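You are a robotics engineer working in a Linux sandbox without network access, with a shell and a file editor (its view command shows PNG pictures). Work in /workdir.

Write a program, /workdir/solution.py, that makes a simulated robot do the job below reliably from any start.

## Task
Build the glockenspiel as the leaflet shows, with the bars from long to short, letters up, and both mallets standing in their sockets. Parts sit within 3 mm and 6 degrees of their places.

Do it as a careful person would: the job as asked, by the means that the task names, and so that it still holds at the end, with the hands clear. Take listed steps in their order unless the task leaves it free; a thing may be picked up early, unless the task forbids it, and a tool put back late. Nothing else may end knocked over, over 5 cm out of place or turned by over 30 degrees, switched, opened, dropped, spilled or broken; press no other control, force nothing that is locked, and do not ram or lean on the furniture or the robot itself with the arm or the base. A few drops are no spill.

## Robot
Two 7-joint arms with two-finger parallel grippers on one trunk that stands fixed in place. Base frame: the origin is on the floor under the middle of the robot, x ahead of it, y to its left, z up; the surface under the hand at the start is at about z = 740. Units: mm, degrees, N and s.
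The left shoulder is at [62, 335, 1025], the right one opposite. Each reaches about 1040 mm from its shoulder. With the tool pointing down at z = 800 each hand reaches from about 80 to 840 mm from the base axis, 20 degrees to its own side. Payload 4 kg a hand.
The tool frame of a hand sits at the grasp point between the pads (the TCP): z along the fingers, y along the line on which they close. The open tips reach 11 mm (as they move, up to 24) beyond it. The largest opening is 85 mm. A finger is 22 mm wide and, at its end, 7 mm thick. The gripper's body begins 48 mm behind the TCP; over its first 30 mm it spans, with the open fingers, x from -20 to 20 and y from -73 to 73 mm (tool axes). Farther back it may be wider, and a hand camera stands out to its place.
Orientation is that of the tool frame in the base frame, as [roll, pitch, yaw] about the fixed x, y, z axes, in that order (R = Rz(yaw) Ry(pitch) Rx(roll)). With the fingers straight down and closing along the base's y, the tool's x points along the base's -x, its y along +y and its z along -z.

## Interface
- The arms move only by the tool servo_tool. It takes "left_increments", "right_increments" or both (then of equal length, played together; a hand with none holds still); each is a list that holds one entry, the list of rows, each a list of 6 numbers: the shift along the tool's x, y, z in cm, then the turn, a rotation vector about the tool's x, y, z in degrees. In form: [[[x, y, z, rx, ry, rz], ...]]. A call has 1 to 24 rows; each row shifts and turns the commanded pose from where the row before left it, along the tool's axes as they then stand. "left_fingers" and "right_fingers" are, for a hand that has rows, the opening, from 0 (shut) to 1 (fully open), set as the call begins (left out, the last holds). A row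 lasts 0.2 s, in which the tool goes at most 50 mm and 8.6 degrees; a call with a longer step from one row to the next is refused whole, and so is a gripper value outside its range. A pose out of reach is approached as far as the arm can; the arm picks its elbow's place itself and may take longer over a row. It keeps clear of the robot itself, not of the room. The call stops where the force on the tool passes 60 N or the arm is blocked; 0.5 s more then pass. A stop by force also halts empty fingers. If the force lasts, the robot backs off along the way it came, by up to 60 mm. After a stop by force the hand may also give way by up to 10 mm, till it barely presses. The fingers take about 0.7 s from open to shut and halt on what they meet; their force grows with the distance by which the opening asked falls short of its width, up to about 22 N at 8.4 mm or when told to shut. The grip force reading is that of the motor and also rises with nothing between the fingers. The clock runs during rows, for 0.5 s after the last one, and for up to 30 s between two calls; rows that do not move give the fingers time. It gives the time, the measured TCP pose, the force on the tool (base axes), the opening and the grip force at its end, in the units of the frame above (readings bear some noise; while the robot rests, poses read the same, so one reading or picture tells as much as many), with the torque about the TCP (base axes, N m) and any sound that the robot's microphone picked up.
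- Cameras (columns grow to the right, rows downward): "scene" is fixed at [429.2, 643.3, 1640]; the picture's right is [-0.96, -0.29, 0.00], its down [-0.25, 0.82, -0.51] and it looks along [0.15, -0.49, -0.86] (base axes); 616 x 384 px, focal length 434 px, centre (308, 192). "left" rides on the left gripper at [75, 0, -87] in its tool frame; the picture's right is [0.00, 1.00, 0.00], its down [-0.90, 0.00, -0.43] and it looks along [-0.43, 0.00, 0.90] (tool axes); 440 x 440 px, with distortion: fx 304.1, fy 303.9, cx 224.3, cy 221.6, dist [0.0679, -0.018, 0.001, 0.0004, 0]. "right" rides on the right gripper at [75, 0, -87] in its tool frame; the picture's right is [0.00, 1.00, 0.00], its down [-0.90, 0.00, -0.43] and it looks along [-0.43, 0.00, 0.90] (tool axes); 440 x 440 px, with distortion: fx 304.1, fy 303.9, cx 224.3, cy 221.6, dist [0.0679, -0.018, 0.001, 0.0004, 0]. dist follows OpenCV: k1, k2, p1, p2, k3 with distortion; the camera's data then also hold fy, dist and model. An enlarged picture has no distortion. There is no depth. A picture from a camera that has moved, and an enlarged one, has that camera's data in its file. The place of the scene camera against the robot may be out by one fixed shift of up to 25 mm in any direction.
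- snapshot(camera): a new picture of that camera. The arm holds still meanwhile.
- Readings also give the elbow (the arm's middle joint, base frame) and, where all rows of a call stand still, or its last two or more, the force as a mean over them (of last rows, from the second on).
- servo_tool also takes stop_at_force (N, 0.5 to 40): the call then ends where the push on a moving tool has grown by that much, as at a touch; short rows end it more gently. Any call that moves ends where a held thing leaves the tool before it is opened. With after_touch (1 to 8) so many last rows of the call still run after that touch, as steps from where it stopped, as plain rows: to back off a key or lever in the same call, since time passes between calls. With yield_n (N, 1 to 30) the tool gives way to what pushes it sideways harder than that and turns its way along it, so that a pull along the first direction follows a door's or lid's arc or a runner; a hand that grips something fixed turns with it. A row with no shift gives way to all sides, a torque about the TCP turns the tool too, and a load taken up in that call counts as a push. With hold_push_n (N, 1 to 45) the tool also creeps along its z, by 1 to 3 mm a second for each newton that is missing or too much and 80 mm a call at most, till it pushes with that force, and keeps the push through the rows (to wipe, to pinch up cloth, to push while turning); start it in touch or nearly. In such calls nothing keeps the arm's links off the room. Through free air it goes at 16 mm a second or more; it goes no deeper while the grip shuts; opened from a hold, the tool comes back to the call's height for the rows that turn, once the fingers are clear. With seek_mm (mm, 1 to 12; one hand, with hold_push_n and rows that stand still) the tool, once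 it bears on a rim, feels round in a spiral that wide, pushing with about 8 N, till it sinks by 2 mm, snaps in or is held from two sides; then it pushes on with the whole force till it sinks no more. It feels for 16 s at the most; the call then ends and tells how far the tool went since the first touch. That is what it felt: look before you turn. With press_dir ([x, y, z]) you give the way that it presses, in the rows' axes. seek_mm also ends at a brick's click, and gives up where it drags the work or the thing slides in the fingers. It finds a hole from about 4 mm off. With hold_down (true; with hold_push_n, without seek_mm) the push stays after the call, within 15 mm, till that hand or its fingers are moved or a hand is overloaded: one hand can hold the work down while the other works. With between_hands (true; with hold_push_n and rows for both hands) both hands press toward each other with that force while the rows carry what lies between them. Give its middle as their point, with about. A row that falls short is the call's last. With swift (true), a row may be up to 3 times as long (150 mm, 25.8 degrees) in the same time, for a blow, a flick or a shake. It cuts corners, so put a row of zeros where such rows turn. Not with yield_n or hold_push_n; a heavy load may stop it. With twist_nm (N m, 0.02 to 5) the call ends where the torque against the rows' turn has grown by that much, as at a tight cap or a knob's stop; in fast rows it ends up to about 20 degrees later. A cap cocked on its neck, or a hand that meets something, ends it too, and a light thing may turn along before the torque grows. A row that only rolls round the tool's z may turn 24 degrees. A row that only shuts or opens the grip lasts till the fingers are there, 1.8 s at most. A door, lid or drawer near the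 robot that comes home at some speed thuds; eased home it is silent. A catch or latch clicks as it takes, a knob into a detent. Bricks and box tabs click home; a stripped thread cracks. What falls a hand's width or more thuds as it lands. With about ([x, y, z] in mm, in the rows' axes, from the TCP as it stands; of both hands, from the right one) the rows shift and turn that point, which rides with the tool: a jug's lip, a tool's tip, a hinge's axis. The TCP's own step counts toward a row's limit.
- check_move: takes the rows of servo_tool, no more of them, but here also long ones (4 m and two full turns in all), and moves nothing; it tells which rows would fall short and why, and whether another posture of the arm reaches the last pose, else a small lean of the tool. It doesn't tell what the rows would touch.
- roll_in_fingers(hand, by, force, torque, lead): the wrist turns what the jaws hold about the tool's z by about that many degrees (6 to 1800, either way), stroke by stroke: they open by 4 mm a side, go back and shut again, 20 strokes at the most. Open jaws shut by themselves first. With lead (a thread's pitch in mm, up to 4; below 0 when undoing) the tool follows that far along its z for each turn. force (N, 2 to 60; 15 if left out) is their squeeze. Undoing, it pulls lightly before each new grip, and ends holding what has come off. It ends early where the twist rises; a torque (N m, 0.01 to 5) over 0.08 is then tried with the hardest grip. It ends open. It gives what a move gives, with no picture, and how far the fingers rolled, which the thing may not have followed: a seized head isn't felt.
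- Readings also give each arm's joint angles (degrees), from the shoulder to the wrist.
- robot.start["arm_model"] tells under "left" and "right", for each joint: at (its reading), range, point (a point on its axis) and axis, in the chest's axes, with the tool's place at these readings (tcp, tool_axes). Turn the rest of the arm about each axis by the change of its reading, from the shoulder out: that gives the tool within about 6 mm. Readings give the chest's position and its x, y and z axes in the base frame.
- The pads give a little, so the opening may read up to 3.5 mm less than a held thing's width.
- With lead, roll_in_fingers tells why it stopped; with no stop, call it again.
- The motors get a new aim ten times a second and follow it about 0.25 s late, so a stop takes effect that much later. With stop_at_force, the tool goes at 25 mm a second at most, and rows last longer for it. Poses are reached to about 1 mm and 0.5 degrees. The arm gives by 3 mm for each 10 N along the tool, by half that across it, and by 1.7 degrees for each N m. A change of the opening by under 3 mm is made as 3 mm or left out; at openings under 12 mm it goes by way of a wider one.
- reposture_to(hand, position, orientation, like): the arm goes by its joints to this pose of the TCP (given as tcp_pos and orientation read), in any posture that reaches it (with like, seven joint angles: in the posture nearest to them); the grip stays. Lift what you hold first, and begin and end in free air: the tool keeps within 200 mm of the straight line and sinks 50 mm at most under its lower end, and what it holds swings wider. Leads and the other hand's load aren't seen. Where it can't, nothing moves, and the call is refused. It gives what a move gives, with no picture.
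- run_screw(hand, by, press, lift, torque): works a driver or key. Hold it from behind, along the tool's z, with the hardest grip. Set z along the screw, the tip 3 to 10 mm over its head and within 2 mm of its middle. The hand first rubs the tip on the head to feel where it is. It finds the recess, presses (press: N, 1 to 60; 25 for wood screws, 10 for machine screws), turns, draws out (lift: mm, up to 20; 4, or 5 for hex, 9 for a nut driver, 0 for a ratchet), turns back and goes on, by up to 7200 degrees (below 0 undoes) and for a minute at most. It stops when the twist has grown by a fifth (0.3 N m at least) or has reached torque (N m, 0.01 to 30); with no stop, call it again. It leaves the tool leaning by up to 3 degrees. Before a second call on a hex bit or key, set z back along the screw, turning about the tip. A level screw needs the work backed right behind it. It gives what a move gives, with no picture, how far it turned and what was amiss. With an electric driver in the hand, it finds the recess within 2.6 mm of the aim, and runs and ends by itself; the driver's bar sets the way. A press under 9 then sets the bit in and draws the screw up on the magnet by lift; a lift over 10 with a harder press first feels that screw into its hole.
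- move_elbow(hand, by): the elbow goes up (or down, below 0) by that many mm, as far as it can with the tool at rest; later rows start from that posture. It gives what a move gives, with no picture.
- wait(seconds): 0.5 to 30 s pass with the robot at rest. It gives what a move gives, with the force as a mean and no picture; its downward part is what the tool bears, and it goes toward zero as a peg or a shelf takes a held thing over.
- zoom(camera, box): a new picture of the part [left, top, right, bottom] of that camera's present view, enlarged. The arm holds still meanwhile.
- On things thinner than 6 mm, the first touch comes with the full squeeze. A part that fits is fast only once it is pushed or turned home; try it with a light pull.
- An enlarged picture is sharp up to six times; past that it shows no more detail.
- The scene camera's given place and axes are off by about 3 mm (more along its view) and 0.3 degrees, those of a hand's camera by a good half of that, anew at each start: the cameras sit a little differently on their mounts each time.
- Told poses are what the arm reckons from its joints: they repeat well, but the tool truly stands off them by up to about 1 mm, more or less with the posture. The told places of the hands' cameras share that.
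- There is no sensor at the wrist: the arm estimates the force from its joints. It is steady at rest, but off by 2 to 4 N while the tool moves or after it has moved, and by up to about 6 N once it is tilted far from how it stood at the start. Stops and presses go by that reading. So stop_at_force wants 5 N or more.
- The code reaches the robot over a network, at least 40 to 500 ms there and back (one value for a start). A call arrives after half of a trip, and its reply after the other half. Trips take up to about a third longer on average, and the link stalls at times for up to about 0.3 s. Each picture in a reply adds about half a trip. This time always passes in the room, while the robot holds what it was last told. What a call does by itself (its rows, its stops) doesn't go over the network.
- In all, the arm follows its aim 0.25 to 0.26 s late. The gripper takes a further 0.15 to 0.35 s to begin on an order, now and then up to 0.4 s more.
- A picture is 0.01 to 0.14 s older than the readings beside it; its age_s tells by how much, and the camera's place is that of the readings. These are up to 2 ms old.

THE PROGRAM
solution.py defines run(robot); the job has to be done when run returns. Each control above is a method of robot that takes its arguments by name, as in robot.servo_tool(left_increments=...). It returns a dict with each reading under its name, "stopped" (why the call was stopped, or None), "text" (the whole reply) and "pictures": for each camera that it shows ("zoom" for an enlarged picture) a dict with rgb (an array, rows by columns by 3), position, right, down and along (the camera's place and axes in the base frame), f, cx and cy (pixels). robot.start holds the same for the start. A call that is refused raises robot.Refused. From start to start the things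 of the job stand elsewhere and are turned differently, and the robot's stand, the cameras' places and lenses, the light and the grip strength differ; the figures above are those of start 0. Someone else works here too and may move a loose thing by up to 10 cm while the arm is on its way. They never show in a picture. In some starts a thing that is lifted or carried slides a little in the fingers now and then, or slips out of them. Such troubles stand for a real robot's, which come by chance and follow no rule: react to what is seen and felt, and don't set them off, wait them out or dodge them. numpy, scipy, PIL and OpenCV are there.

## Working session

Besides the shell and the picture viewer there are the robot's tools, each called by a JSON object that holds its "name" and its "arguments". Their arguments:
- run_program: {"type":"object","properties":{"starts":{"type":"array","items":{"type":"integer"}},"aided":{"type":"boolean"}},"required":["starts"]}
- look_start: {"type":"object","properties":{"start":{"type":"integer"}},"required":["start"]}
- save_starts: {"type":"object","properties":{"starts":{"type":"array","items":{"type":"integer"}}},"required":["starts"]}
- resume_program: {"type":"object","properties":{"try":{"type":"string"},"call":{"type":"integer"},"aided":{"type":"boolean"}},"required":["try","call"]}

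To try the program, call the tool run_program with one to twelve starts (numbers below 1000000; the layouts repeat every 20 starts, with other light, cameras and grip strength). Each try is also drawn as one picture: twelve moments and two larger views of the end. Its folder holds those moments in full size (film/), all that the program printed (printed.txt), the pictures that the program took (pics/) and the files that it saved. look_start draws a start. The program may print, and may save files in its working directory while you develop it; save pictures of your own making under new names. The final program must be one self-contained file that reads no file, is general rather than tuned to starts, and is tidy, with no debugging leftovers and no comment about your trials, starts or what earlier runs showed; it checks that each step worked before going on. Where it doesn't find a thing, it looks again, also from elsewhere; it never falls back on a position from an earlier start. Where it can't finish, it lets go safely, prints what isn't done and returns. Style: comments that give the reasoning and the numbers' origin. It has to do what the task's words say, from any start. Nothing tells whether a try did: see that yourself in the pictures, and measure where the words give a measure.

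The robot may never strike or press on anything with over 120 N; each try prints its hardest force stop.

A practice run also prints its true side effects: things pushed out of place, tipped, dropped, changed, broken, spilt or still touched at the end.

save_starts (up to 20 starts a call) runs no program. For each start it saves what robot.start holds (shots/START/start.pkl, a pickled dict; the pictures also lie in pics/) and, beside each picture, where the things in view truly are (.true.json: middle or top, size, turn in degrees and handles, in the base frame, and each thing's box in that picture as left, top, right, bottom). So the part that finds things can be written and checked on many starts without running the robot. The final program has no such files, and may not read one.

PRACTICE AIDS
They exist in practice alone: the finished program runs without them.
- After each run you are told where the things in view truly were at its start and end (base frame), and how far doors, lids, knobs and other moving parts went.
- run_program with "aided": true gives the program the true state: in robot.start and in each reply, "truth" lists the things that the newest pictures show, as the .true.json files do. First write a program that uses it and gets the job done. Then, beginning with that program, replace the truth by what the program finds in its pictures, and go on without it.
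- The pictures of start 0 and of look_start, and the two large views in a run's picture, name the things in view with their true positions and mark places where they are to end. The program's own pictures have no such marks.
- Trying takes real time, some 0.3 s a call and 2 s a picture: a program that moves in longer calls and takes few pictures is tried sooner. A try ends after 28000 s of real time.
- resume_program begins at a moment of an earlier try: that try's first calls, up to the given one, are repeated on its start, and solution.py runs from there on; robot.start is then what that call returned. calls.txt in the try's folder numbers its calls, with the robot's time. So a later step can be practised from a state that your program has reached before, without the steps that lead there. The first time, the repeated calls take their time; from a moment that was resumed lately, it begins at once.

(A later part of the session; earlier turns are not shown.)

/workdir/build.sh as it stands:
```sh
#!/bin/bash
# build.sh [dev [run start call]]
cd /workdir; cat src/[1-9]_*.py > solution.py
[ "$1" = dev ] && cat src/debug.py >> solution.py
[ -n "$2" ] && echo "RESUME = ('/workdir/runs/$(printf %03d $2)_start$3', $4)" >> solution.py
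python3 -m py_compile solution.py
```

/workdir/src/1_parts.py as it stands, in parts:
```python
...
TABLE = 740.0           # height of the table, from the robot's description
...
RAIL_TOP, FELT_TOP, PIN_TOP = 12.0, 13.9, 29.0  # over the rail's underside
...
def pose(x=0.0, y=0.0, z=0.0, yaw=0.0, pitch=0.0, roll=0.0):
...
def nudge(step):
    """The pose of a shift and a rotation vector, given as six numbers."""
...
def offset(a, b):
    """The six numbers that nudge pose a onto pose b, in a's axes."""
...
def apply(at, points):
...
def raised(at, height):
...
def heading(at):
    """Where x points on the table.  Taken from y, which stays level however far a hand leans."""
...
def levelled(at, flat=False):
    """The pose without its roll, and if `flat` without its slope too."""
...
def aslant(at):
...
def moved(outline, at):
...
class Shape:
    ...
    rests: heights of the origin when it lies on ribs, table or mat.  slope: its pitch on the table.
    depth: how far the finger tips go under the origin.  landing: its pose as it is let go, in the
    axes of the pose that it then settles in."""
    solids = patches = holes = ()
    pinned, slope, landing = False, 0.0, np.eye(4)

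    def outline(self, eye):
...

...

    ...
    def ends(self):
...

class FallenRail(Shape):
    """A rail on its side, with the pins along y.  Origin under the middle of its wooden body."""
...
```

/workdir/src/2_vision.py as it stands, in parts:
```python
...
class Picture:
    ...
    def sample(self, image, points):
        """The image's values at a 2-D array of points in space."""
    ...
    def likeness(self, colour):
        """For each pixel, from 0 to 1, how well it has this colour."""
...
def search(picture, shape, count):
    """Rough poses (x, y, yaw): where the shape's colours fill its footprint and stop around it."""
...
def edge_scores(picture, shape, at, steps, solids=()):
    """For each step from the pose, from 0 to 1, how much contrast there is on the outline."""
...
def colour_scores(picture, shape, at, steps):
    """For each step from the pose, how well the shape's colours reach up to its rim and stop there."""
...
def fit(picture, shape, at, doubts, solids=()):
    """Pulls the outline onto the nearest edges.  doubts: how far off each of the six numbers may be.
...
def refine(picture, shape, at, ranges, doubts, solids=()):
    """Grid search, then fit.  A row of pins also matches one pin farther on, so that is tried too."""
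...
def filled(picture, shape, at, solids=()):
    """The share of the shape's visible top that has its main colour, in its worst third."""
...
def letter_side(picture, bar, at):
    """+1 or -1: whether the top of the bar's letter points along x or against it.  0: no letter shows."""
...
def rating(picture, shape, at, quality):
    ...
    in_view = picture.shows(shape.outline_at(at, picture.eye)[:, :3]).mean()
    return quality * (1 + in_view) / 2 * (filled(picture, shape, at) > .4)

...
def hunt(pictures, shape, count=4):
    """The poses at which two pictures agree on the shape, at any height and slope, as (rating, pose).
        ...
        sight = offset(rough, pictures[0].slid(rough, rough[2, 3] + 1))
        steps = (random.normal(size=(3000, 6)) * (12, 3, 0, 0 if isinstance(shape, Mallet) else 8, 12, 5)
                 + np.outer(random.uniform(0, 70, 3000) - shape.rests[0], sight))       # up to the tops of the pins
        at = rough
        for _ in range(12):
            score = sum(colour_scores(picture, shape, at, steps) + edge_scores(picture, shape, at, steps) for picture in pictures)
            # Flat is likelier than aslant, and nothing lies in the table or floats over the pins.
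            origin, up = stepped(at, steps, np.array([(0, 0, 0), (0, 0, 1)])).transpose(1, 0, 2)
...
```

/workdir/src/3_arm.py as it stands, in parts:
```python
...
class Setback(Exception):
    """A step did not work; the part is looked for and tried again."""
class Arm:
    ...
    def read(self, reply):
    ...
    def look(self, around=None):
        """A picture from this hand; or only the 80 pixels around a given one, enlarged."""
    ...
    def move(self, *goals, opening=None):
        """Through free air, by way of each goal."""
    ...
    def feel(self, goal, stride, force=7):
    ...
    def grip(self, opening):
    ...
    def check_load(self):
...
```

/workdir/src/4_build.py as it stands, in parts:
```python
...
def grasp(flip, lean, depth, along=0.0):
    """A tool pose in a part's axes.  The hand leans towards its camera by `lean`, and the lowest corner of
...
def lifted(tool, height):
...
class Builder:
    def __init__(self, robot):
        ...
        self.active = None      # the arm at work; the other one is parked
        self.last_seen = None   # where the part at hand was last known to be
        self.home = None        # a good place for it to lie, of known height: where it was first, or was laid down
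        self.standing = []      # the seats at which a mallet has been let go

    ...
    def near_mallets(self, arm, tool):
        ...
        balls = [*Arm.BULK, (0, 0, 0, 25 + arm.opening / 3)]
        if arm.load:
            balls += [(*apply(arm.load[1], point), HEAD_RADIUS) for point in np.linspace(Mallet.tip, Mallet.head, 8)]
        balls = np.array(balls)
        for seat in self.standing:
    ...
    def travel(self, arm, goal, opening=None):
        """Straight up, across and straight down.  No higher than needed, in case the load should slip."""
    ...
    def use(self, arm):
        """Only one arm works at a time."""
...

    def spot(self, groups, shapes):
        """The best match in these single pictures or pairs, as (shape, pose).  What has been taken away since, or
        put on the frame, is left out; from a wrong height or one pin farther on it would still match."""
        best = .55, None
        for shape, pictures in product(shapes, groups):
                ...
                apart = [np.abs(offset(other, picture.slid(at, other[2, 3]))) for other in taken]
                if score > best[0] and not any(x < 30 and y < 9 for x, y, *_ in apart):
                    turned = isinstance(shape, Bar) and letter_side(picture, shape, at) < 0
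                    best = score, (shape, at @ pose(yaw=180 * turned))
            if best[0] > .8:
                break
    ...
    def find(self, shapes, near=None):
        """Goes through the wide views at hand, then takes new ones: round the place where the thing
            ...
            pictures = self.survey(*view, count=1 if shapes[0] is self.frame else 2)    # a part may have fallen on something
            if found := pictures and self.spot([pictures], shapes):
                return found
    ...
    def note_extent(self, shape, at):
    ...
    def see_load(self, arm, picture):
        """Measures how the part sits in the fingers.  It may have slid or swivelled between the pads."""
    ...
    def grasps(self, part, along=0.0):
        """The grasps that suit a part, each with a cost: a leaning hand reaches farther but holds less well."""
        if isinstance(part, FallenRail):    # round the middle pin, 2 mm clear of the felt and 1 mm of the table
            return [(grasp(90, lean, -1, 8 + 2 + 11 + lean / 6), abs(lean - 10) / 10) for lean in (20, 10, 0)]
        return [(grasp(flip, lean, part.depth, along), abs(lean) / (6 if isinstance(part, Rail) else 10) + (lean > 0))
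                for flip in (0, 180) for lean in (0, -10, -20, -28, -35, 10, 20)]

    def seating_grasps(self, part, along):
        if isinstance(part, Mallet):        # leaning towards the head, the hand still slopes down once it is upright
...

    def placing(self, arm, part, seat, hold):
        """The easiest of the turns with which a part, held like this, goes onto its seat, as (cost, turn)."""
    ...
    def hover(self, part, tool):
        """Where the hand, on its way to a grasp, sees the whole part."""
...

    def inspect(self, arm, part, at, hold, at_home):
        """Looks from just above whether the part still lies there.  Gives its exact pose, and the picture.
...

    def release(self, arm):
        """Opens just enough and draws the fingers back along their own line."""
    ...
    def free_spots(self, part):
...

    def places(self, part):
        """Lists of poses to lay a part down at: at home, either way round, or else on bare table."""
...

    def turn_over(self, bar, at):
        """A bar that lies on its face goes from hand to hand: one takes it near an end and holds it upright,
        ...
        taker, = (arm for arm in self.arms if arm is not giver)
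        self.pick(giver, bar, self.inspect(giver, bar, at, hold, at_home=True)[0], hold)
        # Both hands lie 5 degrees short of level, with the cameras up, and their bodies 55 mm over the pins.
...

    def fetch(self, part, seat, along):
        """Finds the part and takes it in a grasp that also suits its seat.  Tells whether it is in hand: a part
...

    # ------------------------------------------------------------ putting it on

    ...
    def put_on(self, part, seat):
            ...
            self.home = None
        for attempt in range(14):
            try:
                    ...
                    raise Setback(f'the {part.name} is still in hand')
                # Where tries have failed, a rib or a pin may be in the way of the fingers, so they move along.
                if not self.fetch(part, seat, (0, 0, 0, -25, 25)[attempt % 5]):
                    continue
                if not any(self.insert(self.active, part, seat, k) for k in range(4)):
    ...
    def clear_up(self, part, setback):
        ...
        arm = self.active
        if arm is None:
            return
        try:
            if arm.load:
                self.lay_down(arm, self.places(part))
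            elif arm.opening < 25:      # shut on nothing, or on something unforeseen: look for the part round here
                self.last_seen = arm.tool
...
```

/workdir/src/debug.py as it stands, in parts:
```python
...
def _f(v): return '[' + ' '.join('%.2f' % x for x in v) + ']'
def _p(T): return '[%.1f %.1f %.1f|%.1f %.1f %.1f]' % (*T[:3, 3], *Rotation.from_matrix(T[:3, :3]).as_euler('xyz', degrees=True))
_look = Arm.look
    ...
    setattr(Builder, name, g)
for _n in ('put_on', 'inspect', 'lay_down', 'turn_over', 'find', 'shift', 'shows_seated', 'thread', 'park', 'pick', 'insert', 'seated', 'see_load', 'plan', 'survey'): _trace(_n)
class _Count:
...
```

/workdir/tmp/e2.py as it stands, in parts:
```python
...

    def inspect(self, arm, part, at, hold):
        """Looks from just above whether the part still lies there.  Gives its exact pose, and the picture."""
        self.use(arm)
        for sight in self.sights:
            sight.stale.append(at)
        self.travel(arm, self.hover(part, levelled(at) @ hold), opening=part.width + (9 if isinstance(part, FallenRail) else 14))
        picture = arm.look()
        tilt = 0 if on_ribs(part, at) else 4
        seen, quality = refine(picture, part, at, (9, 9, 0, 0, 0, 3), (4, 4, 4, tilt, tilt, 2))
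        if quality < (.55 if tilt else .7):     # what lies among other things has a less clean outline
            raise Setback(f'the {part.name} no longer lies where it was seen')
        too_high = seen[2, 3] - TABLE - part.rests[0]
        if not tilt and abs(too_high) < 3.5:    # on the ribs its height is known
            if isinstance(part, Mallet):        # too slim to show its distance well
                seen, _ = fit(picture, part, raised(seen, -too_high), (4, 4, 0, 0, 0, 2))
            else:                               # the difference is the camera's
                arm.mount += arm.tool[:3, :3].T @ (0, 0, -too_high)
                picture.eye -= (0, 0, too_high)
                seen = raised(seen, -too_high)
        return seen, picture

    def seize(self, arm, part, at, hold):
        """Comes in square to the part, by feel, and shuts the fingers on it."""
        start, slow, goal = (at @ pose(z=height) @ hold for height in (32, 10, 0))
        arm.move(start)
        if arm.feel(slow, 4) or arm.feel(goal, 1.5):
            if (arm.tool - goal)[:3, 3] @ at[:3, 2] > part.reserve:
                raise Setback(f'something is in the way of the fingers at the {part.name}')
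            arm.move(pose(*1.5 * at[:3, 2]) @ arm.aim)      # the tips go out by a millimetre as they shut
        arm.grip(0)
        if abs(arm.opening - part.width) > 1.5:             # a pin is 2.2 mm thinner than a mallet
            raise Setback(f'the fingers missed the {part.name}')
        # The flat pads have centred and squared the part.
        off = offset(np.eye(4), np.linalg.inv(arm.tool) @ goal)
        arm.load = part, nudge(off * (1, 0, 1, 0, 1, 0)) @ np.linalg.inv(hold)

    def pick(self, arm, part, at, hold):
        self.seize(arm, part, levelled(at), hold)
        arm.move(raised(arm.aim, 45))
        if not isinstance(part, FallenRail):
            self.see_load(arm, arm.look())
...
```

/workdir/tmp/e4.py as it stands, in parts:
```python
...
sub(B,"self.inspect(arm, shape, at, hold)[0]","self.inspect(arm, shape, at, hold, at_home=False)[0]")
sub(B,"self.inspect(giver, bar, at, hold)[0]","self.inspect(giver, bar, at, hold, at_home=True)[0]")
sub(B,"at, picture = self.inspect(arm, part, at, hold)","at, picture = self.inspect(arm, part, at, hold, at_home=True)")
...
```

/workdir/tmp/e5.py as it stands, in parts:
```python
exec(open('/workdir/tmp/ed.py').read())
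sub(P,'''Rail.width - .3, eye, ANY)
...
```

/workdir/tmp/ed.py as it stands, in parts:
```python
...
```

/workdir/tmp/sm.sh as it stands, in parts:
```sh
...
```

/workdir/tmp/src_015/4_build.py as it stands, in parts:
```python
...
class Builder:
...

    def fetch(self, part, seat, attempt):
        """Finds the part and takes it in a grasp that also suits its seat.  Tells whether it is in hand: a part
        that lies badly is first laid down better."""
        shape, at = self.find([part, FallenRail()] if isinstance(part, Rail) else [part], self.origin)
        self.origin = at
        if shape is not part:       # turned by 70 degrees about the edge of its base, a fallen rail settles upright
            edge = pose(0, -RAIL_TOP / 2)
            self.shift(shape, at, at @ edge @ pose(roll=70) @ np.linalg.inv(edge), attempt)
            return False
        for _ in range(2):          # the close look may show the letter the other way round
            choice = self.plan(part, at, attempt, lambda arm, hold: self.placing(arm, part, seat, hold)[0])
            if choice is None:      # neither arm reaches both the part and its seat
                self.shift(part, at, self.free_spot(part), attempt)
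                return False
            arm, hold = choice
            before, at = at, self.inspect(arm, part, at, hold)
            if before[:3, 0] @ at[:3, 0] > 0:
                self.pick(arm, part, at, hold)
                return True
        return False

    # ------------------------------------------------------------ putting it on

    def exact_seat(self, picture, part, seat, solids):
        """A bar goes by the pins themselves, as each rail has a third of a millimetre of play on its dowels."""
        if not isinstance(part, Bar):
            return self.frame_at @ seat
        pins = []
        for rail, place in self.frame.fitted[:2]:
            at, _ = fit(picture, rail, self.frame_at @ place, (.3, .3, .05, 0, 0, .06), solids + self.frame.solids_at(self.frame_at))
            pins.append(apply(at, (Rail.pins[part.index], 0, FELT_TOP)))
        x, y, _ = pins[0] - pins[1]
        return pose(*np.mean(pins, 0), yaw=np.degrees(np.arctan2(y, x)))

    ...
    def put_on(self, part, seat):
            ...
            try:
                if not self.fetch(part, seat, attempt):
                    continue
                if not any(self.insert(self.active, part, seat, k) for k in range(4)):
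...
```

```bash
cd /workdir; cat > tmp/ev.sh <<'EOF'
#!/bin/bash
# ev.sh run start t0 t1 : events only
d=/workdir/runs/$(printf %03d $1)_start$2; awk -v a=${3:-0} -v b=${4:-99999} '$1+0>=a && $1+0<=b' $d/log.txt | grep -E 'PRINT|DROP|hunt|>> (put_on|shift|turn_over|lay_down)|inspect .*q=|Error|File|  plan' | awk '{k=$2 $3; if ($2=="fit" && k==p) next; p=k; print}' | sed 's/ moved.*//; s/  */ /g' | cut -c1-${5:-190}
EOF
chmod +x tmp/ev.sh; tmp/ev.sh 16 14 | head -60; tmp/ev.sh 16 1 | head -16
```

```text
 9 >> put_on pin rail 
 9 >> shift fallen pin rail 
 31 plan right [0.0 25.1 26.6|180.0 10.0 90.0]
 39 fit 2 inspect fallen pin rail q=0.97 [631.0 -219.9 742.8|-2.0 -0.1 2.9]
 46 PRINT the fingers missed the fallen pin rail
 57 hunt [4, 5] pin rail 0.86 [630.1 -360.1 754.6|0.0 0.0 3.8] 0.48 [775.3 -351.7 748.6|0.0 0.0 3.2]
 57 >> shift pin rail 
 62 plan right [0.0 0.0 26.1|180.0 0.0 0.0]
 68 fit 7 inspect pin rail q=0.88 [629.8 -359.7 755.5|0.4 0.2 4.2]
 77 >> lay_down right 
 92 hunt [9, 10] pin rail 0.93 [564.7 59.3 740.5|0.0 0.0 15.0] 0.52 [658.1 84.8 740.2|0.0 0.0 15.3] 0.93 [564.6 59.4 740.6|0.0 0.0 15.0]
 92 plan left [0.0 0.0 26.1|180.0 0.0 0.0]
 103 fit 11 inspect pin rail q=0.92 [562.0 59.3 737.8|0.0 0.0 14.7]
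 113 DROP 1 25 [564.4 53.1 833.5|0.1 -0.4 -1.0]
 115 PRINT the pin rail slipped out of the fingers
 124 hunt [14, 15] pin rail
 124 hunt [14, 15] fallen pin rail
 143 hunt [16, 17] pin rail
 143 hunt [16, 17] fallen pin rail 0.80 [629.5 -225.9 737.4|0.0 0.0 2.8] 0.67 [627.7 -217.0 743.9|-23.9 0.2 -176.8]
 143 >> shift fallen pin rail 
 143 plan right [0.0 25.1 26.6|180.0 10.0 90.0]
 164 fit 18 inspect fallen pin rail q=0.97 [631.6 -221.3 742.4|-1.8 -0.0 3.0]
 172 >> lay_down right 
 188 hunt [19, 20] pin rail 0.35 [567.5 63.8 770.6|2.4 -10.7 19.5]
 188 hunt [19, 20] fallen pin rail
 205 hunt [21, 22] pin rail 0.92 [566.2 66.8 755.9|0.0 0.0 22.5] 0.81 [565.8 65.2 756.7|-7.5 -1.7 22.9] 0.92 [565.7 67.3 755.5|0.0 0.0 22.4]
 205 >> shift pin rail 
 205 plan left [25.0 0.0 26.1|180.0 0.0 0.0]
 216 fit 23 inspect pin rail q=0.83 [563.9 67.9 754.1|1.0 0.1 22.3]
 224 >> lay_down left 
 234 hunt [25, 26] pin rail
 234 hunt [25, 26] fallen pin rail
 252 hunt [27, 28] pin rail 0.87 [564.7 65.8 753.7|0.0 0.0 22.0] 0.87 [564.8 65.8 753.7|0.0 0.0 22.0] 0.87 [564.7 65.8 753.7|0.0 0.0 22.0]
 252 plan left [0.0 0.0 26.1|180.0 0.0 0.0]
 259 fit 29 inspect pin rail q=0.54 [564.4 67.9 751.7|0.0 -0.0 22.0]
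 259 PRINT the pin rail no longer lies where it was seen
 266 hunt [31, 32] pin rail 0.90 [564.3 68.8 753.4|0.0 0.0 22.0] 0.59 [676.3 114.0 749.9|0.0 0.0 22.2] 0.86 [564.6 68.3 752.9|0.0 0.0 21.8]
 266 >> shift pin rail 
 266 plan left [0.0 0.0 26.1|180.0 0.0 0.0]
 272 fit 33 inspect pin rail q=0.86 [564.3 68.2 754.0|0.8 0.2 22.0]
 280 >> lay_down left 
 290 hunt [35, 36] pin rail 0.52 [564.8 66.5 743.5|11.1 2.8 18.1]
 290 hunt [35, 36] fallen pin rail 0.37 [568.7 65.5 743.5|0.0 0.0 18.8] 0.36 [568.8 66.2 743.1|0.0 0.0 19.0] 0.35 [568.7 65.5 743.4|0.0 0.0 18.8]
 311 hunt [37, 38] pin rail 0.87 [563.6 66.2 753.3|0.0 0.0 22.3] 0.88 [563.1 67.4 756.6|0.0 0.0 22.1] 0.64 [564.6 61.8 754.9|-22.5 -1.5 22.7]
 311 >> shift pin rail 
 311 plan left [0.0 0.0 26.1|180.0 0.0 0.0]
 318 fit 39 inspect pin rail q=0.86 [562.8 68.4 754.2|0.8 0.0 22.2]
 326 >> lay_down left 
 337 hunt [41, 42] pin rail 0.67 [563.9 65.5 745.4|11.5 0.0 17.2] 0.43 [679.5 98.2 738.4|0.0 0.0 17.3] 0.65 [564.0 64.6 745.5|7.9 -0.1 17.1]
 337 hunt [41, 42] fallen pin rail 0.42 [568.9 64.7 743.6|0.0 0.0 17.4]
 337 >> shift pin rail 
 337 plan left [-25.0 0.0 26.1|180.0 0.0 0.0]
 352 fit 43 inspect pin rail q=0.85 [562.5 68.9 752.8|1.9 0.2 22.3]
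 360 >> lay_down left 
 370 hunt [45, 46] pin rail 0.69 [564.0 65.8 745.1|11.0 -0.3 16.5] 0.46 [680.6 96.9 737.6|0.0 0.0 16.4]
 370 hunt [45, 46] fallen pin rail 0.41 [568.4 64.8 742.8|0.0 0.0 16.5]
 370 >> shift pin rail 
 370 plan left [25.0 0.0 26.1|180.0 0.0 0.0]
 387 fit 47 inspect pin rail q=0.58 [562.2 69.5 752.4|1.5 0.6 21.2]
 395 >> lay_down left 
 9 >> put_on pin rail 
 9 plan right [0.0 0.0 26.1|180.0 0.0 0.0]
 23 fit 1 inspect pin rail q=0.92 [554.3 -367.8 753.0|0.0 0.0 -0.1]
 33 DROP 3 29 [559.3 -329.0 836.9|-0.1 -0.5 -3.9]
 36 PRINT the pin rail slipped out of the fingers
 46 hunt [4, 5] pin rail 0.85 [557.2 -335.6 753.1|0.0 0.0 0.6] 0.92 [554.8 -318.2 753.8|0.0 0.0 -0.1] 0.85 [557.1 -335.7 752.9|0.0 0.0 0.6] 0.91 [554.8 -318.3 753.7|0.0 0.0 -0.1]
 46 >> shift pin rail 
 46 plan right [0.0 0.0 26.1|180.0 0.0 0.0]
 53 fit 6 inspect pin rail q=0.93 [554.4 -317.9 753.9|0.9 0.0 -0.1]
 56 PRINT something is in the way of the fingers at the pin rail
 65 hunt [8, 9] pin rail 0.89 [556.7 -335.7 752.0|0.0 0.0 0.6] 0.91 [554.7 -318.4 754.2|0.0 0.0 -0.1] 0.84 [556.8 -336.2 751.2|0.0 0.0 0.5] 0.90 [554.8 -318.3 753.9|0.0 0.0 -0.1]
 65 >> shift pin rail 
 65 plan right [0.0 0.0 26.1|180.0 0.0 0.0]
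 71 fit 10 inspect pin rail q=0.93 [554.9 -318.1 754.3|0.8 0.0 -0.1]
 74 PRINT something is in the way of the fingers at the pin rail
 82 hunt [12, 13] pin rail 0.91 [556.6 -335.8 750.7|0.0 0.0 0.7] 0.87 [554.8 -318.5 753.1|0.0 0.0 -0.0] 0.91 [556.6 -336.1 751.6|0.0 0.0 0.6] 0.86 [554.7 -318.4 753.0|0.0 0.0 -0.0]
```

```bash
cd /workdir && tmp/sm.sh 16 14 39 47 200 | grep -v " fit " ; tmp/sm.sh 16 14 164 172 200 | grep -v " fit " | head -7; python3 tmp/ov.py 16/14 .75 4 14 15 16 17 19 20 25 26
```

```text
   39 servo 6 move r 9 [631.7 -233.3 939.9|179.9 -0.2 93.0] lag [0.66 0.39 -0.32 -0.10 0.20 -0.10] w 12.7 F [-0.1, 0.1, 0.3] q [-3, 44, -26, 64, 18, 74, 71] ey -350  
   39 look 2 right [631.7 -233.3 939.9|179.9 -0.2 93.0] 12.7
   39 >> pick right fallen pin rail  
   40 servo 8 move r 4 [629.8 -194.8 802.2|179.7 10.1 92.7] lag [-0.17 0.20 -0.84 -0.19 -0.10 0.20] w 12.7 F [-0.6, 0.4, 0.6] q [9, 54, -18, 70, 27, 62, 58] ey -279  
   42 servo 9 follow r 6 [629.6 -195.5 780.1|179.8 10.0 92.7] lag [-0.83 -0.06 -0.62 -0.09 -0.00 0.20] w 12.7 F [-0.5, 0.9, 1.0] q [9, 56, -17, 71, 28, 60, 57] ey -277  
   44 servo 10 follow r 7 [629.8 -195.4 769.8|179.8 9.9 92.7] lag [-0.69 0.13 -0.34 -0.09 0.10 0.20] w 12.7 F [-0.1, 0.7, 0.1] q [9, 56, -17, 71, 28, 59, 57] ey -276  
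   46 servo 11 grip r 1 [629.7 -195.4 769.9|179.8 9.9 92.7] lag [-0.70 0.03 -0.44 -0.09 0.10 0.20] w 0.0 F [-0.2, 0.7, 0.2] q [9, 56, -17, 71, 28, 59, 57] ey -276  
   46 PRINT the fingers missed the fallen pin rail
   47 servo 12 grip r 1 [629.7 -195.4 769.9|179.8 9.9 92.7] lag [-0.70 0.03 -0.44 -0.09 0.10 0.20] w 9.9 F [0.0, 0.6, 0.1] q [9, 56, -17, 71, 28, 59, 57] ey -276  
   47 >> survey  
  164 servo 62 move r 21 [630.6 -240.7 933.7|179.9 0.0 93.1] lag [0.03 0.40 0.24 -0.10 0.00 -0.29] w 12.7 F [0.1, 0.8, 0.0] q [1, 42, -14, 66, 10, 72, 77] ey -327  
  164 look 18 right [630.6 -240.7 933.7|179.9 0.0 93.1] 12.7
  164 >> pick right fallen pin rail  
  166 servo 64 move r 4 [630.1 -195.2 800.3|-179.8 10.0 92.8] lag [1.14 -0.08 0.50 0.26 0.00 0.18] w 12.7 F [-0.3, 0.6, -0.6] q [15, 53, -6, 70, 17, 60, 64] ey -248  
  168 servo 65 follow r 6 [629.3 -196.2 778.3|-179.8 10.0 93.2] lag [0.20 -0.94 0.66 0.19 -0.00 -0.21] w 12.7 F [-0.6, 0.1, -1.1] q [14, 55, -6, 71, 17, 58, 64] ey -246  
  170 servo 66 follow r 7 [630.2 -196.9 768.7|-179.9 10.0 93.2] lag [-0.61 -0.08 0.40 0.09 -0.00 -0.21] w 12.7 F [0.0, -0.1, -0.1] q [14, 55, -6, 71, 17, 57, 64] ey -245  
  171 servo 67 grip r 1 [630.2 -196.8 768.8|-179.9 10.0 93.2] lag [-0.52 -0.08 0.28 0.09 -0.00 -0.21] w 4.0 F [-0.1, -0.1, 0.0] q [14, 55, -6, 71, 17, 57, 64] ey -245  
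```

View /workdir/tmp/a.png

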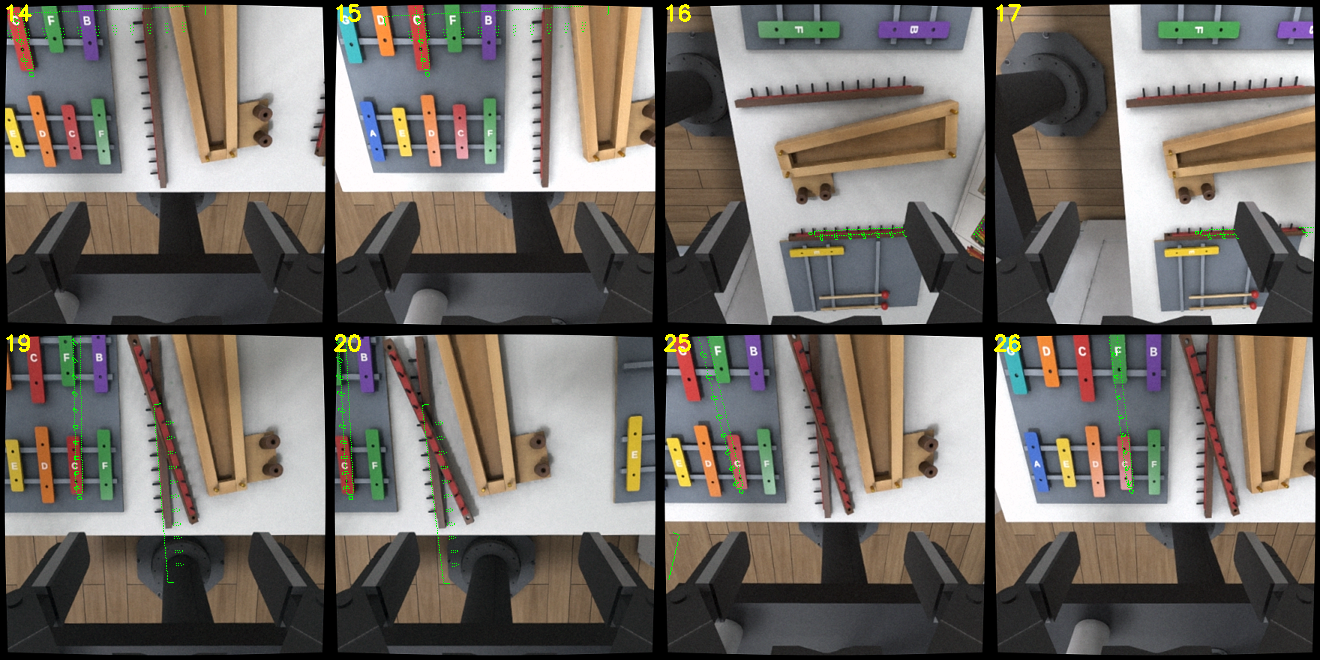

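```bash
cd /workdir && cat > tmp/t10.py <<'EOF'
import sys
exec(open('/workdir/tmp/ov.py').read().split("if __name__")[0])
def _p(T): return '[%.0f %.0f %.0f]' % (*T[:2, 3], heading(T))
d=rundir('16/14');ims=[]
for n in (14,16):
    p=getpic(d,n);print(n,[_p(a) for a in search(p,FallenRail(),6)[:6]])
    ims+=[np.uint8(np.stack([p.likeness('dark'),p.likeness('brown'),p.likeness('red')],-1)*255)]
    at=pose(566,75,740,4);print(np.round(p.sample(p.hsv,apply(at,[(x,0,13.8) for x in (-120,-60,0,60,100)])[None])[0].astype(float),2).tolist())
cv2.imwrite('tmp/a.png',np.hstack(ims))
EOF
python3 tmp/t10.py
```

```text
14 ['[562 72 4]', '[390 -245 -165]', '[245 432 164]', '[685 152 -90]', '[718 152 90]', '[585 -185 -160]']
[[6.36, 0.19, 0.5], [8.93, 0.21, 0.46], [18.54, 0.29, 0.39], [22.49, 0.37, 0.34], [19.81, 0.41, 0.35]]
16 ['[562 70 4]', '[602 -218 3]', '[252 -130 76]', '[888 -225 -75]', '[285 -42 70]', '[868 -240 132]']
[[5.78, 0.44, 0.47], [7.36, 0.43, 0.37], [11.18, 0.46, 0.35], [9.78, 0.47, 0.35], [14.16, 0.47, 0.37]]
```

View /workdir/tmp/a.png

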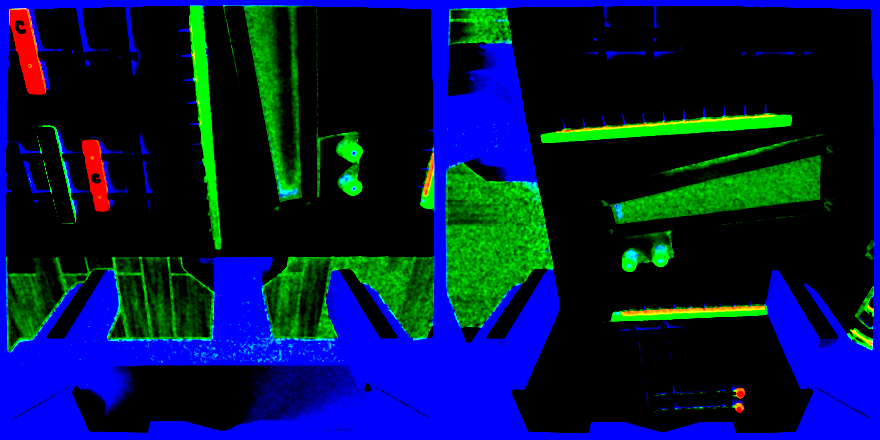

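```bash
cd /workdir && cat > tmp/t6.py <<'EOF'
# t6.py run/start shape n1 n2 [count] : hunt on a pair
import sys
exec(open('/workdir/tmp/ov.py').read().split("if __name__")[0])
d=rundir(sys.argv[1]);sh=eval(sys.argv[2]);ps=[getpic(d,int(n)) for n in sys.argv[3:5]]
def _p(T): return '[%.1f %.1f %.1f|%.1f %.1f %.1f]' % (*T[:3, 3], *Rotation.from_matrix(T[:3, :3]).as_euler('xyz', degrees=True))
t=time.time();r=hunt(ps,sh,*map(int,sys.argv[5:6]));print(sys.argv[1:],'%.1fs'%(time.time()-t))
z=np.zeros((1,6))
for q,a in r: print('  %.2f %s'%(q,_p(a)),' | '.join('c%.2f e%.2f q%.2f f%.2f'%(colour_scores(p,sh,a,z)[0],edge_scores(p,sh,a,z)[0],fit(p,sh,a,(1,)*6)[1],filled(p,sh,a)) for p in ps))
r.sort(key=lambda t:-t[0])
cv2.imwrite('tmp/a.png',np.hstack([overlay(p,[(sh,a) for q,a in r[:1]],1.5) for p in ps]))
EOF
python3 tmp/t6.py 16/14 'FallenRail()' 14 15 1; python3 tmp/t6.py 16/14 'FallenRail()' 16 17 1;python3 tmp/t6.py 16/14 'Rail()' 25 26 2; python3 tmp/t6.py 16/14 'Rail()' 19 20 2
```

```text
['16/14', 'FallenRail()', '14', '15', '1'] 6.0s
  0.00 [562.8 71.8 737.9|0.0 0.0 4.7] c0.17 e0.71 q0.99 f0.78 | c0.17 e0.80 q1.00 f0.40
  0.00 [560.6 74.9 739.0|0.0 0.0 -176.5] c0.10 e0.49 q0.20 f0.90 | c0.13 e0.59 q0.22 f0.96
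['16/14', 'FallenRail()', '16', '17', '1'] 5.7s
  0.00 [563.5 67.9 736.8|0.0 0.0 4.4] c0.27 e0.75 q1.00 f0.98 | c0.18 e0.81 q0.96 f0.21
  0.00 [563.7 71.7 742.9|0.0 0.0 -176.2] c0.17 e0.55 q0.30 f1.00 | c0.20 e0.56 q0.25 f1.00
['16/14', 'Rail()', '25', '26', '2'] 2.2s
  0.00 [565.6 64.5 748.2|0.0 0.0 18.0] c0.70 e0.54 q0.32 f0.98 | c0.22 e0.48 q0.76 f0.31
  0.00 [564.1 66.9 745.4|0.0 0.0 20.9] c0.17 e0.40 q0.18 f0.24 | c0.69 e0.76 q0.69 f0.97
['16/14', 'Rail()', '19', '20', '2'] 2.2s
  0.00 [567.5 64.1 771.1|3.7 -10.7 19.5] c0.61 e0.60 q0.35 f0.91 | c0.67 e0.73 q0.28 f0.80
  0.00 [675.9 100.9 797.4|0.0 -7.3 19.8] c0.52 e0.53 q0.22 f0.80 | c0.50 e0.72 q0.16 f0.74
```

```bash
cd /workdir && cat > tmp/e6.py <<'EOF'
exec(open('/workdir/tmp/ed.py').read())
sub(V,"(filled(picture, shape, at) > .4)","min(filled(picture, shape, at) / .5, 1)")
sub(V,'''        steps = (random.normal(size=(3000, 6)) * (12, 3, 0, 0 if isinstance(shape, Mallet) else 8, 12, 5)
                 + np.outer(random.uniform(0, 70, 3000) - shape.rests[0], sight))       # up to the tops of the pins
''','''        swing = np.degrees(2 / np.ptp(shape.ends[:, 0]))        # what moves an end by a millimetre
        steps = (random.normal(size=(4000, 6)) * (12, 2, 0, 0 if isinstance(shape, Mallet) else 6, 12 * swing, 4 * swing)
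                 + np.outer(random.uniform(0, 70, 4000) - shape.rests[0], sight))       # up to the tops of the pins
''')
sub(V,'''            score = sum(colour_scores(picture, shape, at, steps) + edge_scores(picture, shape, at, steps) for picture in pictures)
''','''            scores = [colour_scores(picture, shape, at, steps) + edge_scores(picture, shape, at, steps) for picture in pictures]
            score = np.mean(scores, 0) + np.min(scores, 0)      # a match in one picture alone is worth little
''')
sub(P,"    pinned, slope, landing = False, 0.0, np.eye(4)\n","    pinned, flips, slope, landing = False, (0, 180), 0.0, np.eye(4)\n")
sub(P,'''    depth: how far the finger tips go under the origin.  landing: its pose as it is let go, in the
    axes of the pose that it then settles in."""''','''    flips, depth: the headings of a hand that takes it, and how far its tips go under the origin.
    landing: its pose as it is let go, in the axes of the pose that it then settles in."""''')
sub(P,'''class FallenRail(Shape):''','''class RailByPin(Rail):
    """A rail that is taken by its middle pin, which is free whatever lies beside the rail."""
    width, flips, depth = 3.8, (90, 270), -FELT_TOP - 2


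class FallenRail(Shape):''')
sub(B,"        self.home = None        # a good place for it to lie, of known height: where it was first, or was laid down\n","        self.rest = None        # its pose, if it is known to lie well: flat, free and at a known height\n")
sub(B,"    def spot(self, groups, shapes):","    def spot(self, groups, shapes, near=None):")
sub(B,'''put on the frame, is left out; from a wrong height or one pin farther on it would still match."""
        best = .55, None''','''put on the frame, is left out; from a wrong height or one pin farther on it would still match.  Of two
        things alike, the one near the given pose comes first, and else the one that is upright."""
        best = 0, None''')
sub(B,'''                if score > best[0] and not any(x < 30 and y < 9 for x, y, *_ in apart):
                    turned = isinstance(shape, Bar) and letter_side(picture, shape, at) < 0
                    best = score, (shape, at @ pose(yaw=180 * turned))
''','''                handicap = .2 * (shape is not shapes[0]) if near is None else min(np.linalg.norm((at - near)[:2, 3]) / 400, .5)
                if score > .55 and score - handicap > best[0] and not any(x < 30 and y < 9 for x, y, *_ in apart):
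                    turned = isinstance(shape, Bar) and letter_side(picture, shape, at) < 0
                    best = score - handicap, (shape, at @ pose(yaw=180 * turned))
''')
sub(B,"self.spot([pictures], shapes):","self.spot([pictures], shapes, near):")
sub(B,'''2 mm clear of the felt and 1 mm of the table
            return [(grasp(90, lean, -1, 8''','''2 mm clear of the felt, and down to a touch
            return [(grasp(90, lean, 3, 8''')
sub(B,'''part.depth, along), abs(lean) / (6 if isinstance(part, Rail) else 10) + (lean > 0))
                for flip in (0, 180) for''','''part.depth, along * (flip % 180 == 0)), abs(lean) / (6 if isinstance(part, Rail) else 10) + (lean > 0))
                for flip in part.flips for''')
between(B,"    def inspect(","    def release(",'''    def inspect(self, arm, part, at, hold):
        """Looks from just above whether the part still lies there.  Gives its exact pose, and the picture."""
        self.use(arm)
        for sight in self.sights:
            sight.stale.append(at)
        self.travel(arm, self.hover(part, levelled(at) @ hold), opening=part.width + (9 if isinstance(part, FallenRail) else 14))
        picture = arm.look()
        lies_well = self.rest is not None
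        tilt = 0 if lies_well else 4
        seen, quality = refine(picture, part, at, (9, 9, 0, 0, 0, 3), (4, 4, 4, tilt, tilt, 2))
        if quality < (.7 if lies_well else .55):    # what lies among other things has a less clean outline
            raise Setback(f'the {part.name} no longer lies where it was seen')
        too_high = seen[2, 3] - at[2, 3]
        if lies_well and abs(too_high) < 3.5:       # its height is known
            if isinstance(part, Mallet):            # too slim to show its distance well
                seen, _ = fit(picture, part, raised(seen, -too_high), (4, 4, 0, 0, 0, 2))
            else:                                   # the difference is the camera's
                arm.mount += arm.tool[:3, :3].T @ (0, 0, -too_high)
                picture.eye -= (0, 0, too_high)
                seen = raised(seen, -too_high)
        return seen, picture

    def seize(self, arm, part, at, hold):
        """Comes in square to the part, by feel, and shuts the fingers on it."""
        start, slow, goal = (at @ pose(z=height) @ hold for height in (32, 10, 0))
        arm.move(start)
        if arm.feel(slow, 4) or arm.feel(goal, 1.5):
            if (arm.tool - goal)[:3, 3] @ at[:3, 2] > 9:
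                raise Setback(f'something is in the way of the fingers at the {part.name}')
            arm.move(pose(*1.5 * at[:3, 2]) @ arm.aim)      # the tips go out by a millimetre as they shut
        arm.grip(0)
        if abs(arm.opening - part.width) > 1.5:             # a pin is 2.2 mm thinner than a mallet
            raise Setback(f'the fingers missed the {part.name}')
        # The flat pads have centred and squared the part.
        off = offset(np.eye(4), np.linalg.inv(arm.tool) @ goal)
        arm.load = part, nudge(off * (1, 0, 1, 0, 1, 0)) @ np.linalg.inv(hold)

    def pick(self, arm, part, at, hold):
        self.seize(arm, part, levelled(at), hold)
        arm.move(raised(arm.aim, 45))

    def check_hold(self, arm):
        """Measures a part that has just been lifted.  What the camera sees off centre is its own error."""
        self.see_load(arm, arm.look())
        part, held = arm.load
        if not isinstance(part, Mallet):
            arm.mount[1] -= held[1, 3]
            arm.load = part, pose(y=-held[1, 3]) @ held

''')
between(B,"    def places(","    def turn_over(",'''    def lay_down(self, arm, places):
        """Lays the held part down, by feel, at the easiest of these places."""
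        part, held = arm.load
        hold = part.landing @ np.linalg.inv(held)
        cost, place = self.laying(arm, hold, places)
        if np.isinf(cost):
            raise Setback(f'there is no room to lay the {part.name} down')
        self.travel(arm, raised(place @ hold, 32))
        arm.feel(raised(place @ hold, 8), 4) or arm.feel(raised(place @ hold, -1.5), 1.2)
        arm.check_load()
        self.rest = self.last_seen = place
        self.release(arm)

    def shift(self, part, at, along):
        """Moves a part to a free spot, to be taken anew there."""
        shape, self.rest = RailByPin() if isinstance(part, Rail) else part, None
        places = self.free_spots(part)
        choice = self.plan(shape, levelled(at), self.grasps(shape, along),
                           lambda arm, hold: self.laying(arm, shape.landing @ hold, places)[0])
        if not choice:
            raise Setback(f'the {part.name} cannot be moved to a free spot')
        arm, hold = choice
        self.pick(arm, shape, self.inspect(arm, shape, at, hold)[0], hold)
        self.lay_down(arm, places)

''')
sub(B,"self.inspect(giver, bar, at, hold, at_home=True)[0]","self.inspect(giver, bar, at, hold)[0]")
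between(B,"    def fetch(","    # ------------------------------------------------------------ putting it on",'''    def fetch(self, part, seat, attempt):
        """Finds the part and takes it in a grasp that also suits its seat.  Tells whether it is in hand: a part
        that lies badly is first laid down better."""
        shape, at = self.find([part, FallenRail()] if isinstance(part, Rail) else [part], self.last_seen)
        self.note_extent(shape, at)
        self.last_seen = at
        along = (0, 0, -25, 25)[attempt % 4]        # where tries have failed, a rib or a pin may be in the fingers' way
        if self.rest is None and attempt < 2 and abs(at[2, 3] - TABLE - part.rests[0]) < 7:
            self.rest = raised(at, TABLE + part.rests[0] - at[2, 3])
        if shape is not part or aslant(at) or self.rest is None or np.linalg.norm((at - self.rest)[:3, 3]) > 15:
            self.shift(shape, at, along)
            return False
        at = pose(*at[:2, 3], yaw=heading(at) - heading(self.rest)) @ pose(*-self.rest[:2, 3]) @ self.rest
        for _ in range(2):          # the close look may show the letter the other way round
            choice = self.plan(part, at, self.seating_grasps(part, 0), lambda arm, hold: self.placing(arm, part, seat, hold)[0])
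            if not choice:
                break
            arm, hold = choice
            at, picture = self.inspect(arm, part, at, hold)
            side = letter_side(picture, part, at) if isinstance(part, Bar) else 1
            if side > 0:
                self.pick(arm, part, at, hold)
                self.check_hold(arm)
                return True
            if side == 0:
                if self.turn_over(part, at):
                    return True
                break
            at = at @ pose(yaw=180)
        self.shift(part, at, along)     # no arm reaches both it and its seat
        return False

''')
between(B,"    def seating_grasps(","    def placing(",'''    def seating_grasps(self, part):
        if isinstance(part, Mallet):        # leaning towards the head, the hand still slopes down once it is upright
            return [(grasp(0, lean, part.depth), abs(lean - 25) / 10) for lean in (25, 15, 5)]
        return self.grasps(part)

''')
sub(B,"self.seating_grasps(part, 0)","self.seating_grasps(part)")
between(B,"        self.last_seen = None\n        if not isinstance(part, Rail):","        for attempt","        self.last_seen = self.rest = None\n")
sub(B,'''                # Where tries have failed, a rib or a pin may be in the way of the fingers, so they move along.
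                if not self.fetch(part, seat, (0, 0, 0, -25, 25)[attempt % 5]):
''','''                if not self.fetch(part, seat, attempt):
''')
between(B,"        try:\n            if arm.load:\n                self.lay_down(arm, self.places","            elif arm.opening < 25",'''        rest, self.rest = self.rest, None
        try:
            if arm.load:
                held_part, held = arm.load
                back = [rest] if rest is not None and np.isfinite(self.cost(arm, rest @ np.linalg.inv(held))) else None
                self.lay_down(arm, back or self.free_spots(held_part))
''')
sub(B,"            self.home = None\n","")
sub(B,'''        if arm is None:
            return
''','''        if arm is None:
            return
''')
EOF
python3 tmp/e6.py; grep -n "home" src/*.py; for a in "14 15" "16 17"; do python3 tmp/t6.py 16/14 'FallenRail()' $a 1; done; for a in "25 26" "19 20" "35 36" "21 22"; do python3 tmp/t6.py 16/14 'Rail()' $a 2; done
```

```text
['16/14', 'FallenRail()', '14', '15', '1'] 6.1s
  0.63 [562.7 71.8 737.8|0.0 0.0 4.8] c0.17 e0.71 q0.99 f0.78 | c0.17 e0.80 q1.00 f0.41
  0.00 [560.8 75.2 739.5|0.0 0.0 -176.3] c0.10 e0.49 q0.18 f0.90 | c0.13 e0.59 q0.24 f0.96
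['16/14', 'FallenRail()', '16', '17', '1'] 6.2s
  0.68 [563.5 67.7 736.4|0.0 0.0 4.6] c0.27 e0.74 q1.00 f0.97 | c0.19 e0.80 q0.93 f0.20
  0.00 [563.7 72.0 743.9|0.0 0.0 -176.1] c0.17 e0.55 q0.19 f1.00 | c0.20 e0.56 q0.24 f1.00
['16/14', 'Rail()', '25', '26', '2'] 2.3s
  0.00 [565.9 66.4 744.7|0.0 0.0 19.3] c0.43 e0.52 q0.14 f0.52 | c0.37 e0.47 q0.63 f0.44
  0.00 [642.9 94.0 736.2|0.0 0.0 20.7] c0.36 e0.45 q0.23 f0.43 | c0.34 e0.44 q0.12 f0.90
['16/14', 'Rail()', '19', '20', '2'] 2.2s
  0.00 [568.2 64.5 774.5|5.9 -10.9 19.3] c0.76 e0.63 q0.33 f0.90 | c0.72 e0.71 q0.19 f0.80
  0.00 [653.5 92.4 794.0|-0.6 -7.6 19.4] c0.53 e0.53 q0.23 f0.52 | c0.49 e0.68 q0.18 f0.66
['16/14', 'Rail()', '35', '36', '2'] 2.3s
  0.50 [564.8 66.5 743.6|11.4 2.8 17.8] c0.68 e0.58 q0.65 f0.88 | c0.62 e0.64 q0.36 f0.75
  0.00 [620.7 80.8 739.8|-8.6 1.4 18.9] c0.44 e0.51 q0.22 f0.55 | c0.50 e0.45 q0.23 f0.87
['16/14', 'Rail()', '21', '22', '2'] 2.5s
  0.92 [566.2 66.9 755.8|0.0 0.0 22.5] c0.82 e0.90 q0.94 f1.00 | c0.81 e0.81 q0.89 f1.00
  0.92 [566.3 66.9 755.9|0.0 0.0 22.5] c0.82 e0.90 q0.94 f1.00 | c0.81 e0.81 q0.88 f1.00
```

```bash
cd /workdir && sed -i "s/'shift', /'shift', 'seize', /" src/debug.py && ./build.sh dev && echo "DROPS = range(15)" >> solution.py
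```

```text
(no output)
```

{"name": "run_program", "arguments": {"starts": [14,1]}}

```text
start 14: the program ran to its end; ended at 362 s after 133 calls; force stops 0; side effects: none; picture: runs/017_start14/film.png
truly, at the start (base frame, mm): glockenspiel frame middle [633.0, -32.0, 763.0], turned -169.0 degrees; pin rail middle [629.0, -211.0, 747.0], turned 3.0 degrees; pin rail middle [629.0, -360.0, 768.0], turned 4.0 degrees; long red chime bar middle [687.0, 265.0, 756.0], turned -90.0 degrees; long orange chime bar middle [523.0, 265.0, 756.0], turned -90.0 degrees; long yellow chime bar middle [540.0, -263.0, 756.0], turned -86.0 degrees; long green chime bar middle [523.0, 165.0, 756.0], turned -90.0 degrees; teal chime bar middle [687.0, 365.0, 756.0], turned -90.0 degrees; blue chime bar middle [523.0, 365.0, 756.0], turned -90.0 degrees; purple chime bar middle [687.0, 165.0, 756.0], turned -90.0 degrees; short red chime bar middle [523.0, 215.0, 756.0], turned -90.0 degrees; short orange chime bar middle [687.0, 315.0, 756.0], turned -90.0 degrees; short yellow chime bar middle [523.0, 315.0, 756.0], turned -90.0 degrees; short green chime bar middle [687.0, 215.0, 756.0], turned -90.0 degrees; wooden mallet middle [630.0, -412.0, 757.0], turned -86.0 degrees; wooden mallet middle [633.0, -457.0, 757.0], turned -86.0 degrees
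truly, at the end (base frame, mm): glockenspiel frame middle [633.0, -32.0, 763.0], turned -169.0 degrees; pin rail middle [588.0, 37.0, 776.0], turned -80.0 degrees; pin rail middle [629.0, -360.0, 768.0], turned 4.0 degrees; long red chime bar middle [687.0, 265.0, 756.0], turned -90.0 degrees; long orange chime bar middle [523.0, 265.0, 756.0], turned -90.0 degrees; long yellow chime bar middle [540.0, -263.0, 756.0], turned -86.0 degrees; long green chime bar middle [523.0, 165.0, 756.0], turned -90.0 degrees; teal chime bar middle [687.0, 365.0, 756.0], turned -90.0 degrees; blue chime bar middle [523.0, 365.0, 756.0], turned -90.0 degrees; purple chime bar middle [687.0, 165.0, 756.0], turned -90.0 degrees; short red chime bar middle [523.0, 215.0, 756.0], turned -90.0 degrees; short orange chime bar middle [687.0, 315.0, 756.0], turned -90.0 degrees; short yellow chime bar middle [523.0, 315.0, 756.0], turned -90.0 degrees; short green chime bar middle [687.0, 215.0, 756.0], turned -90.0 degrees; wooden mallet middle [630.0, -412.0, 757.0], turned -86.0 degrees; wooden mallet middle [633.0, -457.0, 757.0], turned -86.0 degrees
the pin rail slipped out of the fingers
the fallen pin rail cannot be moved to a free spot
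the fallen pin rail cannot be moved to a free spot
the fallen pin rail cannot be moved to a free spot
the fallen pin rail cannot be moved to a free spot
the fallen pin rail cannot be moved to a free spot
the fallen pin rail cannot be moved to a free spot
the fallen pin rail cannot be moved to a free spot
the fallen pin rail cannot be moved to a free spot
the fallen pin rail cannot be moved to a free spot
the fallen pin rail cannot be moved to a free spot
the fallen pin rail cannot be moved to a free spot
the fallen pin rail cannot be moved to a free spot
Not put on: pin rail, pin rail, 130 mm red bar, 125 mm orange bar, 120 mm yellow bar, 115 mm green bar, 110 mm teal bar, 105 mm blue bar, 100 mm purple bar, 95 mm red bar, 90 mm orange bar, 85 mm yellow bar, 80 mm green bar, mallet, mallet

start 1: the program ran to its end; ended at 246 s after 124 calls; force stops 0; side effects: none; picture: runs/017_start1/film.png
truly, at the start (base frame, mm): glockenspiel frame middle [556.0, -57.0, 763.0], turned -24.0 degrees; pin rail middle [555.0, -318.0, 768.0], turned 0.0 degrees; pin rail middle [555.0, -368.0, 768.0], turned 0.0 degrees; long red chime bar middle [642.0, 269.0, 756.0], turned -88.0 degrees; long orange chime bar middle [478.0, 263.0, 756.0], turned -88.0 degrees; long yellow chime bar middle [473.0, -265.0, 756.0], turned -90.0 degrees; long green chime bar middle [482.0, 163.0, 756.0], turned -88.0 degrees; teal chime bar middle [637.0, 369.0, 756.0], turned -88.0 degrees; blue chime bar middle [474.0, 362.0, 756.0], turned -88.0 degrees; purple chime bar middle [646.0, 169.0, 756.0], turned -88.0 degrees; short red chime bar middle [480.0, 213.0, 756.0], turned -88.0 degrees; short orange chime bar middle [639.0, 319.0, 756.0], turned -88.0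 degrees; short yellow chime bar middle [476.0, 313.0, 756.0], turned -88.0 degrees; short green chime bar middle [644.0, 219.0, 756.0], turned -88.0 degrees; wooden mallet middle [552.0, -420.0, 757.0], turned -90.0 degrees; wooden mallet middle [552.0, -465.0, 757.0], turned -90.0 degrees
truly, at the end (base frame, mm): glockenspiel frame middle [556.0, -57.0, 763.0], turned -24.0 degrees; pin rail middle [555.0, -318.0, 768.0], turned 0.0 degrees; pin rail middle [557.0, -352.0, 761.0], turned -3.0 degrees; long red chime bar middle [642.0, 269.0, 756.0], turned -88.0 degrees; long orange chime bar middle [478.0, 263.0, 756.0], turned -88.0 degrees; long yellow chime bar middle [473.0, -265.0, 756.0], turned -90.0 degrees; long green chime bar middle [482.0, 163.0, 756.0], turned -88.0 degrees; teal chime bar middle [637.0, 369.0, 756.0], turned -88.0 degrees; blue chime bar middle [474.0, 362.0, 756.0], turned -88.0 degrees; purple chime bar middle [646.0, 169.0, 756.0], turned -88.0 degrees; short red chime bar middle [480.0, 213.0, 756.0], turned -88.0 degrees; short orange chime bar middle [639.0, 319.0, 756.0], turned -88.0 degrees; short yellow chime bar middle [476.0, 313.0, 756.0], turned -88.0 degrees; short green chime bar middle [644.0, 219.0, 756.0], turned -88.0 degrees; wooden mallet middle [552.0, -420.0, 757.0], turned -90.0 degrees; wooden mallet middle [552.0, -465.0, 757.0], turned -90.0 degrees
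the pin rail slipped out of the fingers
something is in the way of the fingers at the pin rail
the pin rail cannot be moved to a free spot
the pin rail cannot be moved to a free spot
the pin rail cannot be moved to a free spot
the pin rail cannot be moved to a free spot
the pin rail cannot be moved to a free spot
the pin rail cannot be moved to a free spot
the pin rail cannot be moved to a free spot
the pin rail cannot be moved to a free spot
the pin rail cannot be moved to a free spot
the pin rail cannot be moved to a free spot
the pin rail cannot be moved to a free spot
the pin rail cannot be moved to a free spot
Not put on: pin rail, pin rail, 130 mm red bar, 125 mm orange bar, 120 mm yellow bar, 115 mm green bar, 110 mm teal bar, 105 mm blue bar, 100 mm purple bar, 95 mm red bar, 90 mm orange bar, 85 mm yellow bar, 80 mm green bar, mallet, mallet
```

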